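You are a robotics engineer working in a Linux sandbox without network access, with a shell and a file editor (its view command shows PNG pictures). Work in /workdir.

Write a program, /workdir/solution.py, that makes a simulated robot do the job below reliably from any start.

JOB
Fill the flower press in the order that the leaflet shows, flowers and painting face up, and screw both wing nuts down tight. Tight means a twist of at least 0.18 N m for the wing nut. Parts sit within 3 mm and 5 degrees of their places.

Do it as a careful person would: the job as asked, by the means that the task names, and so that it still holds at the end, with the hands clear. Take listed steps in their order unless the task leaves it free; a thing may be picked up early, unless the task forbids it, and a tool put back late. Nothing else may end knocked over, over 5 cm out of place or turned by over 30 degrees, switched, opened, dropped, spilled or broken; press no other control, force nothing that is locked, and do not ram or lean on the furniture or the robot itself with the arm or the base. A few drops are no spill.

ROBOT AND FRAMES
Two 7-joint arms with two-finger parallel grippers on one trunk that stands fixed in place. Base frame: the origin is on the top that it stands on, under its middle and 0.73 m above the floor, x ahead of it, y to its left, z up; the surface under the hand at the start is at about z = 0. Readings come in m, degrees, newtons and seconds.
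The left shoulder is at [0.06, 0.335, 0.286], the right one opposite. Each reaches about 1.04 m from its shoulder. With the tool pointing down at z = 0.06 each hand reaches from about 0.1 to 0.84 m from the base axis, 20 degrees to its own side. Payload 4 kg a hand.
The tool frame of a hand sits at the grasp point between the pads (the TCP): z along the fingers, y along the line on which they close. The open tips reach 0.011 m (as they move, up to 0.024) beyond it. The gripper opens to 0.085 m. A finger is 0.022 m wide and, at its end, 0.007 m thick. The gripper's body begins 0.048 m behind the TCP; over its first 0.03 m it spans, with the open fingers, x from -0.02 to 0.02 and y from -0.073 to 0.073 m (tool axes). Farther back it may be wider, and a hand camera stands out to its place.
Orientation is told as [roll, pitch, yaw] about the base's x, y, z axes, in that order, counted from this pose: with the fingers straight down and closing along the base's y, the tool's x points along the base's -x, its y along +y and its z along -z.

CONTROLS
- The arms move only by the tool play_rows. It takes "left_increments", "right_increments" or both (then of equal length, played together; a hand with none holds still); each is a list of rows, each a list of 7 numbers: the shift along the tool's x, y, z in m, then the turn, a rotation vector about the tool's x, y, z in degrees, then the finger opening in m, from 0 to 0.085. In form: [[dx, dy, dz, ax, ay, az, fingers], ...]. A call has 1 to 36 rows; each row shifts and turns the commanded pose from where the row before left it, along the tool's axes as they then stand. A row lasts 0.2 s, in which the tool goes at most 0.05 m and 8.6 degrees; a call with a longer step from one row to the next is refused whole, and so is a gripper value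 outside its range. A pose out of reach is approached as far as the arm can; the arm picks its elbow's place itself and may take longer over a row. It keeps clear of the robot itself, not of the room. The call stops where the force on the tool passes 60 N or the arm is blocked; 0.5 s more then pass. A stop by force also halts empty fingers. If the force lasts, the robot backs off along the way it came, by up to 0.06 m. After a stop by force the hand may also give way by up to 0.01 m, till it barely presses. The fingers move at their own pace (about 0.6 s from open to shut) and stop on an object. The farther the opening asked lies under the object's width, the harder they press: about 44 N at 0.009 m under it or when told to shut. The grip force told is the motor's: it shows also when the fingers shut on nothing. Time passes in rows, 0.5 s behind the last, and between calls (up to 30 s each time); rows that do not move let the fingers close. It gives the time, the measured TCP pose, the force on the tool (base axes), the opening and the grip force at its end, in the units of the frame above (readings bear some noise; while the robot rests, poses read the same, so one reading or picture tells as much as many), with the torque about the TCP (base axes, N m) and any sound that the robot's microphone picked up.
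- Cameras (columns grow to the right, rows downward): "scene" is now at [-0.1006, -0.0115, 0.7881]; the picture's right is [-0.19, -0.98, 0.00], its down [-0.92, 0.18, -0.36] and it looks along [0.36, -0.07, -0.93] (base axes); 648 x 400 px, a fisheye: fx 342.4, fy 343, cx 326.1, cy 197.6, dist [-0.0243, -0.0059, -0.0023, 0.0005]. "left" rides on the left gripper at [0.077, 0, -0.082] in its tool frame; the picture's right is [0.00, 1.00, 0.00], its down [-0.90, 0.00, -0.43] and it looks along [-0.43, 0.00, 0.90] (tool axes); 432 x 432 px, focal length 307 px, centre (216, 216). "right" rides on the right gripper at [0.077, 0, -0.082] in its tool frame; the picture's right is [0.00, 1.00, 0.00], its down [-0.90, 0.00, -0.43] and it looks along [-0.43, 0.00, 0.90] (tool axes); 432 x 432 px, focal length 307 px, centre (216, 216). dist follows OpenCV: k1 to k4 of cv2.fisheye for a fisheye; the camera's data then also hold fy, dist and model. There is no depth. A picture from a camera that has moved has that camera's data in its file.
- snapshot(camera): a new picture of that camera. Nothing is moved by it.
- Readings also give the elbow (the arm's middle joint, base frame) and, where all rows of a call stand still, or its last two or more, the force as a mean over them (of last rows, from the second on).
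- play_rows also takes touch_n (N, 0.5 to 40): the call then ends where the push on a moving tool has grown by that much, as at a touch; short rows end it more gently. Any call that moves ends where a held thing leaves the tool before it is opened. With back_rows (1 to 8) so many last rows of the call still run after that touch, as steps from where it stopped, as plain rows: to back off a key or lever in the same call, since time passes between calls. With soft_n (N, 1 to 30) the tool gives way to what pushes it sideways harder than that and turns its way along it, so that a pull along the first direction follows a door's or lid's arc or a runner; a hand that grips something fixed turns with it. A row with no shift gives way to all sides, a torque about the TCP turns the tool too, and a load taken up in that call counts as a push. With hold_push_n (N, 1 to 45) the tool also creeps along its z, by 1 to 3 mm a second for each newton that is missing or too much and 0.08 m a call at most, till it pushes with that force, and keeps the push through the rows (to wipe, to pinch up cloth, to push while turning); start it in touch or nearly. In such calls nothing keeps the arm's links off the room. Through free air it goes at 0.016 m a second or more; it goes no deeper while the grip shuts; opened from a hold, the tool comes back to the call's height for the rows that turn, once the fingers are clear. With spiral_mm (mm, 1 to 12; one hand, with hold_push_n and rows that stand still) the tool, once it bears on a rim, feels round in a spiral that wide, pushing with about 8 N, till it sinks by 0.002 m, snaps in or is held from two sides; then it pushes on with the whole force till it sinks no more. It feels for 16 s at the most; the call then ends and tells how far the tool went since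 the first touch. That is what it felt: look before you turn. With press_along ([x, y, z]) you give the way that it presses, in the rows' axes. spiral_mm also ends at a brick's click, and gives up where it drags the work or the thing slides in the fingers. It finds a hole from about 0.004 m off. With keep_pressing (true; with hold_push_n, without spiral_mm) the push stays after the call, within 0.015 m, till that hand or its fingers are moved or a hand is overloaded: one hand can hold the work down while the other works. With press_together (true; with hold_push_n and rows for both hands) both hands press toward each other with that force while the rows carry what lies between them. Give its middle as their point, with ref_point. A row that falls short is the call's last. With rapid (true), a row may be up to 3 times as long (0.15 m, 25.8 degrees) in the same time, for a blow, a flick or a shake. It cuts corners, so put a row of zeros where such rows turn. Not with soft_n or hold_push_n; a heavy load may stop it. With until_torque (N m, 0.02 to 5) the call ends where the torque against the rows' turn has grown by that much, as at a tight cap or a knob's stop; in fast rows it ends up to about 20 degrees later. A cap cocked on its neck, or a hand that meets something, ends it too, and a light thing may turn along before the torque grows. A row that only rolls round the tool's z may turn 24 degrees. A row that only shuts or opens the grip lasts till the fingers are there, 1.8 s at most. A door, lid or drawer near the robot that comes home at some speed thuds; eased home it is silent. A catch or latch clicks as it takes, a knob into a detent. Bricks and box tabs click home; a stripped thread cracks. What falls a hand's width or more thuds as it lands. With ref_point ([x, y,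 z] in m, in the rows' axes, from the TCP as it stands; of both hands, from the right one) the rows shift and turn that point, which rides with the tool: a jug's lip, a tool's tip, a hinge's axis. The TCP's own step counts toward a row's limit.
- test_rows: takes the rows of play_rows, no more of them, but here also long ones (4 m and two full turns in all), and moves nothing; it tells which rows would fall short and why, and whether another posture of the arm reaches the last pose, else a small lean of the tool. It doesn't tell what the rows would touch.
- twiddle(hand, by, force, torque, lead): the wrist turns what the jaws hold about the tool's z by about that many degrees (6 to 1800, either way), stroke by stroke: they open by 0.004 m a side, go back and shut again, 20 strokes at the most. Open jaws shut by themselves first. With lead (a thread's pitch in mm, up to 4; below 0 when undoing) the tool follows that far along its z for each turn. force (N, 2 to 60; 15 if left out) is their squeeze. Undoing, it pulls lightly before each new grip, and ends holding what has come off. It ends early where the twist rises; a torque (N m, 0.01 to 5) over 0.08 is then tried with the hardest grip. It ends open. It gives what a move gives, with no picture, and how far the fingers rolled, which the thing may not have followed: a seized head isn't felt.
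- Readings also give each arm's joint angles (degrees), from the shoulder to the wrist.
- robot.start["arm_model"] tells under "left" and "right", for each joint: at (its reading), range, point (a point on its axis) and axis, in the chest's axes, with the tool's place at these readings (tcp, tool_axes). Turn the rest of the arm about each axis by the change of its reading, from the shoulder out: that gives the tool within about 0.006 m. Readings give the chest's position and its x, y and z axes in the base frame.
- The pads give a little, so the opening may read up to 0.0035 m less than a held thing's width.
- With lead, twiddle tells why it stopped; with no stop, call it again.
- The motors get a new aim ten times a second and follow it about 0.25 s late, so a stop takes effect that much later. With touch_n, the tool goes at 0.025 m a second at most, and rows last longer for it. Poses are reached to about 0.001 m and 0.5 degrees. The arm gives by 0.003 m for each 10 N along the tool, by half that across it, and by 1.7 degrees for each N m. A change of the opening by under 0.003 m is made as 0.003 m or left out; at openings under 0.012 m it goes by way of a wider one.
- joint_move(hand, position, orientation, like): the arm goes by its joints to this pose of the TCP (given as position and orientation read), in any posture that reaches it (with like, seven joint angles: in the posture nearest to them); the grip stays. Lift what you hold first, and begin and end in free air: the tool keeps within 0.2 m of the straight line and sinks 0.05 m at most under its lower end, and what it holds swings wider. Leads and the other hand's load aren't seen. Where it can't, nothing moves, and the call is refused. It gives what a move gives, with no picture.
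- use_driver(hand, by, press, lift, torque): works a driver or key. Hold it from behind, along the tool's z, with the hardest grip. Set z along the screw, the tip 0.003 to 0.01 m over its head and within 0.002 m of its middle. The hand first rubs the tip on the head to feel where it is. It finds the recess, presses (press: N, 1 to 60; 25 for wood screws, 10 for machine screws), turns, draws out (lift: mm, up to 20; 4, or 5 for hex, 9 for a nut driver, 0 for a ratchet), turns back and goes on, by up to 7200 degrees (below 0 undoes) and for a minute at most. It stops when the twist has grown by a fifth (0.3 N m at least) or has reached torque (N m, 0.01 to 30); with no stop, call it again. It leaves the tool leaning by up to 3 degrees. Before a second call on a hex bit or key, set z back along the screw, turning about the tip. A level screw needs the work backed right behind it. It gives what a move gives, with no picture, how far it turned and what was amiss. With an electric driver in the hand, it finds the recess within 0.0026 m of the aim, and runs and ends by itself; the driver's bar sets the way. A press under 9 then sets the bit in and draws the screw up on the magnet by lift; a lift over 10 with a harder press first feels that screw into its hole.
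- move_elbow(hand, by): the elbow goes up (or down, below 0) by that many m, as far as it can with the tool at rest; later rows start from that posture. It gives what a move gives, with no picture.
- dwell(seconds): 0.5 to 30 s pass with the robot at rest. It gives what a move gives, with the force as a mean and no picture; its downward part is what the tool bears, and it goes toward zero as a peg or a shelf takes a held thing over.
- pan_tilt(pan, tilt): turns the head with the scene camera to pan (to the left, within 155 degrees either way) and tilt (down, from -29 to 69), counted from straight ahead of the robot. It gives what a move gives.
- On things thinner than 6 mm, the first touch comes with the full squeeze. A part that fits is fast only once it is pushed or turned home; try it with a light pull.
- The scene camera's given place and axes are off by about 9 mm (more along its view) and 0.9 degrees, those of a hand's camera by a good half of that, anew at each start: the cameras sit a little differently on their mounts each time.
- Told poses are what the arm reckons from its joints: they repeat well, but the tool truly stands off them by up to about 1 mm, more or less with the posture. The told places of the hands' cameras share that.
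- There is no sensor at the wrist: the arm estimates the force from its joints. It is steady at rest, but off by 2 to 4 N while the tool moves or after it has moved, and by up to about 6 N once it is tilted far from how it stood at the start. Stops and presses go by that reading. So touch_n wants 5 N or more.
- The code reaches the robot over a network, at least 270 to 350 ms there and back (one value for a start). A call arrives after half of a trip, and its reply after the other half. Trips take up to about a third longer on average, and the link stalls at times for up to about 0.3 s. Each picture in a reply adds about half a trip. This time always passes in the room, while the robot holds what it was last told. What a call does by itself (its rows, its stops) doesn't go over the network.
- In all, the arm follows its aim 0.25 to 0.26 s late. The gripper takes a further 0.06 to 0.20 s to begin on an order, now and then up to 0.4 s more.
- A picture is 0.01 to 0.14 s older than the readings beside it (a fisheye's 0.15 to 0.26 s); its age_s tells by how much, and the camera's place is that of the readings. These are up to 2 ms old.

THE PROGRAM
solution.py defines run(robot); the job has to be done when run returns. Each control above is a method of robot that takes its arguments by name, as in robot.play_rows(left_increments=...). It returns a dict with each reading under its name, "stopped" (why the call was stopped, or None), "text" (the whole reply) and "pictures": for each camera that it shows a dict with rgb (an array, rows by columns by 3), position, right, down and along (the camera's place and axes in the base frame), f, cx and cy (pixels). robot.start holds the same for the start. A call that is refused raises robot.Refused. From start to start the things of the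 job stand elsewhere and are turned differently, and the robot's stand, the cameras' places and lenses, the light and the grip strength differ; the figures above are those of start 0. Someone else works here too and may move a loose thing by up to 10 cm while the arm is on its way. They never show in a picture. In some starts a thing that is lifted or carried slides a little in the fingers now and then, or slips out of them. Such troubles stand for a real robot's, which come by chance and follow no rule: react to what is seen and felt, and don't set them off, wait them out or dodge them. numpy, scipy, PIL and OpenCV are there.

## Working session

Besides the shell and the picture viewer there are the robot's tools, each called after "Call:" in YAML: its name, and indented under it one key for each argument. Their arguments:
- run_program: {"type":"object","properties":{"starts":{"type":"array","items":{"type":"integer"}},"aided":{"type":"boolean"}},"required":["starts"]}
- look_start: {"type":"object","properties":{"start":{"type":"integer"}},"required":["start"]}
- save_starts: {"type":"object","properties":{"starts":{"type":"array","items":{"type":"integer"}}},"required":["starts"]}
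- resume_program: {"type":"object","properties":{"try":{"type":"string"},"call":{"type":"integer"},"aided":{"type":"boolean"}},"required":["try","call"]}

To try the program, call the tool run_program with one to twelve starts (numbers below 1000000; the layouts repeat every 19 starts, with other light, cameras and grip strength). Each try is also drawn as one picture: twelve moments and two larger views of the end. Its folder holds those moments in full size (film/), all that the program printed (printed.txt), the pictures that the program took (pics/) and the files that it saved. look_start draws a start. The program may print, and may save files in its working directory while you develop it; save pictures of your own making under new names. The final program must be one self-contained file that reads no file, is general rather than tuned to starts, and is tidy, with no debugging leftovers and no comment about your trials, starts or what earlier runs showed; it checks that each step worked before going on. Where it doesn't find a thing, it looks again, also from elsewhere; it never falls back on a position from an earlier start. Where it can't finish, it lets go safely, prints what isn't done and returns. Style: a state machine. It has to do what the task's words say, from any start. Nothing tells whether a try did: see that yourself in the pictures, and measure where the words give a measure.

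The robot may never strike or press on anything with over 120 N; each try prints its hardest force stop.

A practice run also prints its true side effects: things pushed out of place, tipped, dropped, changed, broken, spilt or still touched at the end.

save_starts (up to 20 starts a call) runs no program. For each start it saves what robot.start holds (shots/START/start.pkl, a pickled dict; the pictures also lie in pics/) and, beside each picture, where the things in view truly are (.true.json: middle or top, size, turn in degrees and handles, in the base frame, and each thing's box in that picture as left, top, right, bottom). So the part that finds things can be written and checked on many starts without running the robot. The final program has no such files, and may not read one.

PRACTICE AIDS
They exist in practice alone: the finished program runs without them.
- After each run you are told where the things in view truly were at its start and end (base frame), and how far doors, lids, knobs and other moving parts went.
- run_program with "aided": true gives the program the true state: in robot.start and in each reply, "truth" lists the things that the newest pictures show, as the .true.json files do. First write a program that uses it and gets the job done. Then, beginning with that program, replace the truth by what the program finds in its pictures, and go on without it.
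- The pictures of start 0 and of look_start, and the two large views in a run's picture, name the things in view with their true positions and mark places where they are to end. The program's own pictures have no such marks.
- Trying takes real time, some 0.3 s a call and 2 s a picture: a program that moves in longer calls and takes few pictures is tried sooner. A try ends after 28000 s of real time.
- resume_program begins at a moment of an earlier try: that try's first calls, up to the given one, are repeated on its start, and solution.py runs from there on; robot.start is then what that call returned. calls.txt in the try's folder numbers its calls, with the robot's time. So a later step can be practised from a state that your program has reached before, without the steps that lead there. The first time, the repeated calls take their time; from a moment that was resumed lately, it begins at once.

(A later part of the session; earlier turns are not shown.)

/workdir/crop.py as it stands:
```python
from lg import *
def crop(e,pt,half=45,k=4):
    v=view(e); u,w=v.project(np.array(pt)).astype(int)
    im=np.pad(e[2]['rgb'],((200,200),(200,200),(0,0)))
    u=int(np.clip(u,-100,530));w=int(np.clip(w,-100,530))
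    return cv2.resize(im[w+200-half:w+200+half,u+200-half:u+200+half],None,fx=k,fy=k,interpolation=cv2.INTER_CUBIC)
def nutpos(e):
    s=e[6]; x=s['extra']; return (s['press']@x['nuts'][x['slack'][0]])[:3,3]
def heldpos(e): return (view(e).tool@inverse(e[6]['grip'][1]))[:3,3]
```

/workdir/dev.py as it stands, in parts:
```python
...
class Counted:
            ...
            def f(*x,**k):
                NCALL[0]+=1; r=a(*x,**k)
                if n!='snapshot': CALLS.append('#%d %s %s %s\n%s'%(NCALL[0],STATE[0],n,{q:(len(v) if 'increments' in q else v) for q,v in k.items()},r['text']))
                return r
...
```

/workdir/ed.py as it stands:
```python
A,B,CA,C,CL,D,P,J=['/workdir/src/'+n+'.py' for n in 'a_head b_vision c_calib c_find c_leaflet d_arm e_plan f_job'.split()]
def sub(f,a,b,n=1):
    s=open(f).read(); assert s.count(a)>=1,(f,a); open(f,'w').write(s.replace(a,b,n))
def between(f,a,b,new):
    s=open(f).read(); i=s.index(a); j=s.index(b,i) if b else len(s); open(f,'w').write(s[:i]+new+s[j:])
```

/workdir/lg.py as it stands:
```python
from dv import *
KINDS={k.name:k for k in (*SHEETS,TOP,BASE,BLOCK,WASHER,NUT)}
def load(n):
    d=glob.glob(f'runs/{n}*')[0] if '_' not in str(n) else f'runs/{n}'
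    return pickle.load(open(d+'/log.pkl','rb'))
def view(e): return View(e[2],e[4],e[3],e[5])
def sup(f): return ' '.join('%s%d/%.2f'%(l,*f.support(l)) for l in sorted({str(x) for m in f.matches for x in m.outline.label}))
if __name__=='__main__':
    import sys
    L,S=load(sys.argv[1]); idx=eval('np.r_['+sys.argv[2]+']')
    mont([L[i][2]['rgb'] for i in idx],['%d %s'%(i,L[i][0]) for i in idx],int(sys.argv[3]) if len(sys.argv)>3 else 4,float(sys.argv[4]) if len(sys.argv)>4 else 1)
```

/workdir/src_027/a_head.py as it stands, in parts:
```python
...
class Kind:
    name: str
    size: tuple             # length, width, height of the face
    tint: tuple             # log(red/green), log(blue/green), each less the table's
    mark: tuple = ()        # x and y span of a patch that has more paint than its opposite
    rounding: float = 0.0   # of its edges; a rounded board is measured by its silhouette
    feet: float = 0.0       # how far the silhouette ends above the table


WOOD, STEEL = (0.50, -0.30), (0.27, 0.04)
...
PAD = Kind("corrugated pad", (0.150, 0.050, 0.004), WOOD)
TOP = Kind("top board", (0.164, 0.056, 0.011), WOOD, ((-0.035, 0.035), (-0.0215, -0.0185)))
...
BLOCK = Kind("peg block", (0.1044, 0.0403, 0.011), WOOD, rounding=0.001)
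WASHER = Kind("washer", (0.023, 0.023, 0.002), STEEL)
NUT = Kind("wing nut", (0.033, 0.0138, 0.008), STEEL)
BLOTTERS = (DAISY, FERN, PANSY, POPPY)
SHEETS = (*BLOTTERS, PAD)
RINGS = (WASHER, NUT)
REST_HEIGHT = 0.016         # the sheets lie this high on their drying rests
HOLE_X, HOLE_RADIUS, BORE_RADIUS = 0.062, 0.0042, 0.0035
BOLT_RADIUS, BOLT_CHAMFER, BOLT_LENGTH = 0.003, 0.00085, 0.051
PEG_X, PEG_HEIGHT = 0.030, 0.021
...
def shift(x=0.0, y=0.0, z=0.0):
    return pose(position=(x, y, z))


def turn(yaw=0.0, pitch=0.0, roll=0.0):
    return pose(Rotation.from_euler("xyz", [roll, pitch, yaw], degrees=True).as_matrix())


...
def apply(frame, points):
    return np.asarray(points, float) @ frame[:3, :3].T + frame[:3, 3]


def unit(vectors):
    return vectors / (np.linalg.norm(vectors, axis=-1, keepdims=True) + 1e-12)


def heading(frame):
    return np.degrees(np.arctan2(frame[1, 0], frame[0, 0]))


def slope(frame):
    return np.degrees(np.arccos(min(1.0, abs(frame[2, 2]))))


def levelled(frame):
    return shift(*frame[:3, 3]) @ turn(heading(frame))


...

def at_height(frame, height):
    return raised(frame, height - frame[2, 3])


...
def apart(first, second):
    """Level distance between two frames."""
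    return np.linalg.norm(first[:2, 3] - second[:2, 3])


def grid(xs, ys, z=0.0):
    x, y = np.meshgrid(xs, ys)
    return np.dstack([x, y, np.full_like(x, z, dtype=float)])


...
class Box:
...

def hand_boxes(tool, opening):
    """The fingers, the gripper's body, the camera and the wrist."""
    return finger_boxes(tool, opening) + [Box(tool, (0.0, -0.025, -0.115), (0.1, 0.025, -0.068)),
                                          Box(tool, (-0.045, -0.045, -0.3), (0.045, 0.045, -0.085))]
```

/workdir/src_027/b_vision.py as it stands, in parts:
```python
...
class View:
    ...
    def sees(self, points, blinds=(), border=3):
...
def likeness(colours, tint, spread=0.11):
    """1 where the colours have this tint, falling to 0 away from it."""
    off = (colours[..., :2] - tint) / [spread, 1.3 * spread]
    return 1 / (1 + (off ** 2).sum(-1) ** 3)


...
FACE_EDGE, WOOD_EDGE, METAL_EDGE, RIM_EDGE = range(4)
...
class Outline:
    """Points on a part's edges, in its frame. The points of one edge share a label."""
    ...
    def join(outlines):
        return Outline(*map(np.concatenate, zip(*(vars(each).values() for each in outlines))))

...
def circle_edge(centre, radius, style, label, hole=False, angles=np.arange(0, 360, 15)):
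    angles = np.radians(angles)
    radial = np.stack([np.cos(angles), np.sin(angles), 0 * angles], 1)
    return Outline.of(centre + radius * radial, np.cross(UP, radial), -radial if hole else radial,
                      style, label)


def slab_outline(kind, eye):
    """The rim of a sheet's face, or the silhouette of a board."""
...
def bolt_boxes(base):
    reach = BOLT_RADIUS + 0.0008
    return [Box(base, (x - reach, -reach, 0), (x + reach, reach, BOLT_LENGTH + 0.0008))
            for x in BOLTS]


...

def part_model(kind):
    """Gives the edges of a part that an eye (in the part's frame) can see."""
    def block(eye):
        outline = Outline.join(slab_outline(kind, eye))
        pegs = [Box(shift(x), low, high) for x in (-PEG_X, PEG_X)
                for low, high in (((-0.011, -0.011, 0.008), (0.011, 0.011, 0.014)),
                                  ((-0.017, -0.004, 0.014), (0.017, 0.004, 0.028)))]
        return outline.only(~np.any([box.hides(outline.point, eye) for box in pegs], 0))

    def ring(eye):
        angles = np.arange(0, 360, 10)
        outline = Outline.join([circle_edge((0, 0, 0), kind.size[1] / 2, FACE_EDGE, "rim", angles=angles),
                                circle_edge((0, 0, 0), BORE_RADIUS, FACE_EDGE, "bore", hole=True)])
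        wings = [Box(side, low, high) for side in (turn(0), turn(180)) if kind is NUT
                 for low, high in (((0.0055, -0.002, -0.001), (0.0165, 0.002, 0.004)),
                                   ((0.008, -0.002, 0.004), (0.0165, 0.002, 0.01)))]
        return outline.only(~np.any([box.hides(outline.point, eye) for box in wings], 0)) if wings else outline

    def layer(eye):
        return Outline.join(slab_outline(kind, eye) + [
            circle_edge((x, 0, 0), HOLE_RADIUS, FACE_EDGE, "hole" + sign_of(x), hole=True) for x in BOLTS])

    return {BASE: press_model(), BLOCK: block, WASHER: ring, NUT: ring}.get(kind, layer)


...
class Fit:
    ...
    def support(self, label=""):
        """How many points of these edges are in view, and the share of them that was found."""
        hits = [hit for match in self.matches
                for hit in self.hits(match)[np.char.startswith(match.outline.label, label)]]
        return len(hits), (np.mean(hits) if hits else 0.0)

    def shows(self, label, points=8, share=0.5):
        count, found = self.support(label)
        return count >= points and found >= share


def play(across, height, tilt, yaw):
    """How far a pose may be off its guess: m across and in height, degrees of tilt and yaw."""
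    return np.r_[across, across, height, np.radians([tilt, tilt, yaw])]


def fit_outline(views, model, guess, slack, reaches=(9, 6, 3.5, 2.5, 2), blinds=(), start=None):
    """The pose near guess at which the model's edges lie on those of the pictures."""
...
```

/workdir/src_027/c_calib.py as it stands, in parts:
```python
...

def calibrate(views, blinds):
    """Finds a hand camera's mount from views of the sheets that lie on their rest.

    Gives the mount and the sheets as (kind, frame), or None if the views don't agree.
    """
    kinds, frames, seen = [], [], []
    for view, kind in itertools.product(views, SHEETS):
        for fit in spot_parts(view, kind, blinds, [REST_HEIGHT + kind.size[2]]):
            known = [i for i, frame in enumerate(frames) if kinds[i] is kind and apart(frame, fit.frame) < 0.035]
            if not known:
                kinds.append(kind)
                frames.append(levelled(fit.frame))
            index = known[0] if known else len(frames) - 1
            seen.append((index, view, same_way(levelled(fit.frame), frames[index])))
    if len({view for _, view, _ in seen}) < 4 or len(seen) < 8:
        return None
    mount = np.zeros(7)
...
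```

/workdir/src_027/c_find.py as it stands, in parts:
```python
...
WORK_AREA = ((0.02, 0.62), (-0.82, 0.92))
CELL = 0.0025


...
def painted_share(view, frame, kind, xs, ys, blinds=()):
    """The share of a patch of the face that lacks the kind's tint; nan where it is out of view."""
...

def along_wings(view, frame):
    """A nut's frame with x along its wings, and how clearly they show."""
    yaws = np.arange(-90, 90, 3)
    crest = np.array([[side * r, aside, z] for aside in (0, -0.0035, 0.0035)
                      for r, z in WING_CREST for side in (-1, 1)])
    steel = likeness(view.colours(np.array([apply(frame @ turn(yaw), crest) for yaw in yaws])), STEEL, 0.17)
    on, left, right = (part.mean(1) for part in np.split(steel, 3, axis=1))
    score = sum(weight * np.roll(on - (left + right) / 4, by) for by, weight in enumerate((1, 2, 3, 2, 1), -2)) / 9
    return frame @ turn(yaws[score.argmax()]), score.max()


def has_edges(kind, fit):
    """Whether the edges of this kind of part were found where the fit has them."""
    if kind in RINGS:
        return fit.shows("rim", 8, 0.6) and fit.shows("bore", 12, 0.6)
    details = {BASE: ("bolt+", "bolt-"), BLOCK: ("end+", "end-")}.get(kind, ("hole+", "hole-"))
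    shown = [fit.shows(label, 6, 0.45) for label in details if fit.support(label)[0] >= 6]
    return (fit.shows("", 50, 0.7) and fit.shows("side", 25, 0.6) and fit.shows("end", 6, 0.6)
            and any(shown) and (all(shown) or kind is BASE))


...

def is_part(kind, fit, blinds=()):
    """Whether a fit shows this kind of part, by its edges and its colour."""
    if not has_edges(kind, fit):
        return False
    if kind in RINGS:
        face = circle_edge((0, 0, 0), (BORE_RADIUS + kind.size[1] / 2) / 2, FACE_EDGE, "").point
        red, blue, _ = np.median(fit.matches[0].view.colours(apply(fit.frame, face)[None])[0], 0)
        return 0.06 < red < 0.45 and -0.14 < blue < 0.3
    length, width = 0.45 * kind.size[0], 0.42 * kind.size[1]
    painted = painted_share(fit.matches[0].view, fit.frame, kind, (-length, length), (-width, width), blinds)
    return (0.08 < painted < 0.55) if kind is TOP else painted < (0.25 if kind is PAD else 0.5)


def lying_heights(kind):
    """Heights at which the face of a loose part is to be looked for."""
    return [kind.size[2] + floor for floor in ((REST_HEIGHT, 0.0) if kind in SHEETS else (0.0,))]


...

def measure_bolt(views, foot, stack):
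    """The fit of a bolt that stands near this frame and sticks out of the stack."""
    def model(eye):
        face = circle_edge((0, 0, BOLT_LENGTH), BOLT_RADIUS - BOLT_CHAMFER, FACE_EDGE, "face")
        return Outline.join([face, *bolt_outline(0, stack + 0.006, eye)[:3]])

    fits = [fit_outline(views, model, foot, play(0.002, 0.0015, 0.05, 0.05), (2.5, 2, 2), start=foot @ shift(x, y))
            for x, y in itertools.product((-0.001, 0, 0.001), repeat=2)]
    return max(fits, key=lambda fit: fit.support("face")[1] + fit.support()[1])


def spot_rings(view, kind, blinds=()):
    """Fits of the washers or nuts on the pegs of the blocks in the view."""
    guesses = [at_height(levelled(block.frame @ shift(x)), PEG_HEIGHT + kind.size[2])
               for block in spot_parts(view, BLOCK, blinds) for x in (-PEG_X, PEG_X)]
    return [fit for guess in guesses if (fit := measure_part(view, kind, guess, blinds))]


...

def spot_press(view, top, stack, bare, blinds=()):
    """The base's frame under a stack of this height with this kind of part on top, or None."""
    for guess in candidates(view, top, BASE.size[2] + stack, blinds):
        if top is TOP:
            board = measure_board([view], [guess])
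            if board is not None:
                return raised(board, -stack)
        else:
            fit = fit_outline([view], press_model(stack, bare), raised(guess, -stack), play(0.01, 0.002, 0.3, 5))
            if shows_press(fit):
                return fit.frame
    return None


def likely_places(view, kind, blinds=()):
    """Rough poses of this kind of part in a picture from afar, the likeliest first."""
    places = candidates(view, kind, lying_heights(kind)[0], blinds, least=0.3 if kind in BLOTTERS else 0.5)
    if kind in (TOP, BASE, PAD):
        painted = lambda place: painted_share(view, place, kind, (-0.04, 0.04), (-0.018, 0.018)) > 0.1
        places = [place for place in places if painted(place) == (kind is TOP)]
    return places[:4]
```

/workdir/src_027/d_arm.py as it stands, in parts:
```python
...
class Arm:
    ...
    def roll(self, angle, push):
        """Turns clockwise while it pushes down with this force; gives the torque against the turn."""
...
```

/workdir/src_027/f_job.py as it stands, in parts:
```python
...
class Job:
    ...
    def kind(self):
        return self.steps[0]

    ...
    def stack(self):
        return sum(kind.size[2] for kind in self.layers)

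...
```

```bash
cd /workdir && python3 - <<'E'
from ed import *
# kinds
sub(A,'''    feet: float = 0.0       # how far the silhouette ends above the table
''','''    feet: float = 0.0       # how far the silhouette ends above the table
    bore: float = 0.0042    # the radius of its holes
''')
sub(A,'0.002), STEEL)','0.002), STEEL, bore=0.0035)'); sub(A,'0.008), STEEL)','0.008), STEEL, bore=0.00375)')
sub(A,'HOLE_X, HOLE_RADIUS, BORE_RADIUS = 0.062, 0.0042, 0.0035','HOLE_X = 0.062')
sub(A,'''def at_height(''','''def upright_at(place, frame):
    """The level frame that is turned like this one and stands at that x, y."""
    return shift(*place[:2], frame[2, 3]) @ turn(heading(frame))


def at_height(''')
sub(A,'\n\n\n\ndef hand_boxes','\n\n\ndef hand_boxes')
sub(B,'BORE_RADIUS','kind.bore'); sub(B,'HOLE_RADIUS','kind.bore'); sub(C,'BORE_RADIUS','kind.bore')
sub(B,'''def part_model(kind):''','''def board_outline(eye):
    """The rim of the top board on the press, but for an end that has only wood behind it."""
    return Outline.join([edge for edge in slab_outline(TOP, eye) if eye[0] * edge.outward[0, 0] < TOP.size[0] / 2])


def part_model(kind):''')
sub(CA,'''        for fit in spot_parts(view, kind, blinds, [REST_HEIGHT + kind.size[2]]):
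''','''        for fit in spot_parts(view, kind, blinds, [REST_HEIGHT]):
            if abs(fit.frame[2, 3] - kind.size[2] - REST_HEIGHT) > 0.014:
                continue
''')
sub(CA,'\n\n\n\ndef calibrate','\n\n\ndef calibrate')
between(C,'def along_wings','def has_edges','''def along_wings(view, frame):
    """A nut's frame with x along its wings, and how clearly their crests stand out."""
    yaws = np.arange(-90, 90, 3)
    crest = np.array([[side * r, aside, z] for aside in (0, -0.003, 0.003)
                      for r, z in WING_CREST for side in (-1, 1)])
    on, *beside = np.split(view.colours(np.array([apply(frame @ turn(yaw), crest) for yaw in yaws])), 3, axis=1)
    contrast = np.min([np.tanh(np.linalg.norm((on - off) * [3, 3, 1.5], axis=2)) for off in beside], 0)
    steel = likeness(on, STEEL, 0.17) - sum(likeness(off, STEEL, 0.17) for off in beside) / 4
    score = (contrast + steel).mean(1) / 2
    score = sum(weight * np.roll(score, by) for by, weight in enumerate((1, 2, 3, 2, 1), -2)) / 9
    return frame @ turn(yaws[score.argmax()]), score.max()


''')
between(C,'def is_part','def measure_bolt','''def has_colours(kind, view, frame, blinds=()):
    """Whether the face at this frame has this kind's tint, and as much paint as it should."""
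    if kind in RINGS:
        face = circle_edge((0, 0, 0), (kind.bore + kind.size[1] / 2) / 2, FACE_EDGE, "").point
        red, blue, _ = np.median(view.colours(apply(frame, face)[None])[0], 0)
        return 0.06 < red < 0.45 and -0.14 < blue < 0.3
    length, width = 0.45 * kind.size[0], 0.42 * kind.size[1]
    painted = painted_share(view, frame, kind, (-length, length), (-width, width), blinds)
    return (0.08 < painted < 0.55) if kind is TOP else painted < (0.25 if kind is PAD else 0.5)


def usual_floor(kind):
    """The height of what a loose part of this kind is laid out on."""
    return PEG_HEIGHT if kind in RINGS else REST_HEIGHT if kind in SHEETS else 0.0


def has_fallen(kind, part):
    return abs(part[2, 3] - kind.size[2] - usual_floor(kind)) > 0.004 or slope(part) > 3


def measure_part(views, kind, guess, blinds=()):
    """The fit of a loose part that lies near guess, level if that fits, or None."""
    attempts, reaches = (play(0.01, 0.004, 0.3, 5), play(0.015, 0.015, 10, 6)), (9, 6, 3.5, 2.5, 2)
    if kind in RINGS:
        height = 0.006 if has_fallen(kind, guess) else 0.0004
        attempts, reaches = (play(0.003, height, 0.3, 0.3), play(0.003, 0.006, 10, 0.3)), (5, 3, 2, 2)
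    for slack in attempts:
        fit = fit_outline(views, part_model(kind), guess, slack, reaches, blinds)
        if (has_edges(kind, fit) and has_colours(kind, views[0], fit.frame, blinds)
                and -0.008 < fit.frame[2, 3] - kind.size[2] < 0.075):
            if kind is NUT:
                fit.frame, clearness = along_wings(views[0], fit.frame)
                return fit if clearness > 0.3 else None
            return fit
    return None


def lies_on_press(view, kind, place, press):
    """Whether a layer or washer is seen at its place on the press."""
    if kind is WASHER:
        model, edge = part_model(kind), "rim"
    else:
        model, edge = lambda eye: Outline.join(slab_outline(kind, eye)), "side"
    fit = fit_outline([view], model, place, play(0.001, 0.0004, 0.15, 0.7), (4, 2.5, 2), bolt_boxes(press))
    return (fit.shows(edge, 12, 0.5) and apart(fit.frame, place) < 0.004
            and (kind is WASHER or has_colours(kind, view, fit.frame)))


def measure_board(views, guesses):
    """The level frame of the top board on the press, near one of these guesses, or None."""
    fits = [fit_outline(views, board_outline, guess, play(0.005, 0.002, 0.3, 3)) for guess in guesses]
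    fit = max(fits, key=lambda fit: fit.support()[1])
    return levelled(fit.frame) if fit.shows("side", 40, 0.7) else None


def measure_nut(views, guess):
    """The level frame of a nut that sits on a bolt near guess, or None."""
    fits = [fit_outline(views, part_model(NUT), guess, play(0.003, 0.002, 0.3, 0.3), (6, 4, 2.5, 2),
                        start=guess @ shift(x, y)) for x, y in itertools.product((-0.002, 0, 0.002), repeat=2)]
    fit = max(fits, key=lambda fit: fit.support()[1])
    return levelled(fit.frame) if fit.shows("", 20 * len(views), 0.5) else None


''')
sub(C,'''            for x, y in itertools.product((-0.001, 0, 0.001), repeat=2)]
    return max(fits, key=lambda fit: fit.support("face")[1] + fit.support()[1])''','''            for x, y in itertools.product(np.linspace(-0.003, 0.003, 7), (-0.001, 0, 0.001))]
    fit = max(fits, key=lambda fit: fit.support("face")[1] + fit.support()[1])
    return fit.frame if fit.shows("", 25, 0.5) else None''')
sub(C,'"""The fit of a bolt that stands near this frame and sticks out of the stack."""','"""The frame of the foot of a bare bolt that stands near this one, or None."""')
between(C,'def spot_rings','def spot_press','''def ring_candidates(view, kind, height, blinds=()):
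    """Level poses at which the picture has edges like this kind of ring's two circles, best first."""
    rays = unit((grid((0, view.image.shape[1]), (0, view.image.shape[0]))[..., :2].reshape(4, 2) - view.centre)
                / view.focal @ view.camera[:3, :2].T + view.camera[:3, 2])
    corners = view.eye[:2] + rays[:, :2] * ((height - view.eye[2]) / np.minimum(rays[:, 2:], -0.6))
    points = grid(*(np.arange(low, high, FINE_CELL) for low, high in zip(corners.min(0), corners.max(0))), height)
    colours = cv2.GaussianBlur(view.colours(points) * np.float32([2, 2, 1]), (0, 0), 0.7)
    along_y, along_x = np.gradient(colours, axis=(0, 1))
    strength = (along_x ** 2 + along_y ** 2).sum(-1) + 0.03 ** 2
    seen = view.sees(points, blinds)
    edges = (along_x ** 2 - along_y ** 2, 2 * along_x * along_y)
    offsets = grid(*[np.arange(-20, 21) * FINE_CELL] * 2)
    radii, angles = np.linalg.norm(offsets, axis=-1), 2 * np.arctan2(offsets[..., 1], offsets[..., 0])
    circles = [np.exp(-((radii - radius) / FINE_CELL) ** 2) for radius in (kind.bore, kind.size[1] / 2)]
    weights = 0.3 * circles[0] / circles[0].sum() + 0.7 * circles[1] / circles[1].sum()
    score = sum(cv2.filter2D(edge.sum(-1) / strength * seen, -1, weights * wave(angles))
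                for edge, wave in zip(edges, (np.cos, np.sin)))
    peaks = (score > 0.42) & (score == cv2.dilate(score, np.ones((15, 15))))
    return [shift(*point) for point in points[peaks][np.argsort(-score[peaks])[:4]]]


def spot_parts(view, kind, blinds=(), floors=None):
    """Fits of the loose parts of this kind in the view, on floors of these heights or the usual one."""
    if kind in RINGS and not floors:
        guesses = [at_height(levelled(block.frame @ shift(x)), PEG_HEIGHT + kind.size[2])
                   for block in spot_parts(view, BLOCK, blinds) for x in (-PEG_X, PEG_X)]
    else:
        search = ring_candidates if kind in RINGS else candidates
        guesses = [guess for floor in floors or [usual_floor(kind)]
                   for guess in search(view, kind, floor + kind.size[2], blinds)]
    fits = []
    for guess in guesses:
        fit = None if any(apart(guess, other.frame) < 0.012 for other in fits) else measure_part(
            [view], kind, guess, blinds)
        if fit and all(apart(fit.frame, other.frame) > 0.02 for other in fits):
            fits.append(fit)
    return fits


''')
sub(C,'lying_heights(kind)[0]','usual_floor(kind) + kind.size[2]')
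sub(C,'CELL = 0.0025\n','CELL, FINE_CELL = 0.0025, 0.0007\nALL_FLOORS = (0.0, 0.011, 0.02, 0.032, 0.044, 0.055, 0.067)\n')
E
cat > t33.py <<'E'
from crop import *
import time
# ring search on all far views; along_wings; lies_on_press
for r in ('027_start8','027_start10','027_start14','027_start16'):
    L,S=load(r); t=time.time(); n=0
    for i,e in enumerate(L):
        s=e[6]
        if e[0] in('find_part','find_press_again') and s['steps'] and s['steps'][0] in('washer','wing nut') and i<110 or (r=='027_start10' and i==91):
            v=view(e); bl=[Box(s['leaflet'], (-0.01, -0.22, -0.2), (0.31, 0.22, 0.004))]; n+=1; o=[]
            for k in RINGS:
                a=spot_parts(v,k,bl); b=spot_parts(v,k,bl,ALL_FLOORS)
                o+=[k.name[:2]+':']+['peg']*len(a)+[str(np.round(f.frame[:3,3]*1e3).astype(int)) for f in b]
            if len(o)>2: print(r[-2:],i,*o)
    print((time.time()-t)/n)
E
python3 t33.py
```

```text
t8 84 wa: peg [ 482 -262   25] wi: peg [ 464 -320   12]
t8 94 wa: peg [437 167  19] wi: peg [417 227  11]
t8 104 wa: wi: peg [ 462 -322   19]
7.513531843821208
10 83 wa: peg peg [387  22  24] wi: peg [370 -37  11]
10 86 wa: peg [388  25  14] wi: peg [375 -36  14]
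10 91 wa: [242 145  53] wi:
10 92 wa: wi: peg [371 -36  12] [532  70  51]
10 93 wa: peg [412 458  25] wi: peg [408 519  11]
10 101 wa: wi: peg [372 -37  11]
10 102 wa: wi: peg [370 -37  15]
10 103 wa: wi: peg [408 519  11]
10 106 wa: wi: peg [410 517  11]
7.199493135724749
14 80 wa: peg [ 445 -246   14] wi: peg [ 446 -308   15]
14 89 wa: peg [491  20  18] wi: peg [518  78  14]
14 97 wa: wi: peg [ 447 -308   22]
6.491498311360677
16 86 wa: peg [468   8  18] wi: peg [446 -50  12]
16 94 wa: peg [398 403  15] wi: peg [436 452  15]
16 102 wa: wi: peg [442 -51  12]
6.9188498655955
```

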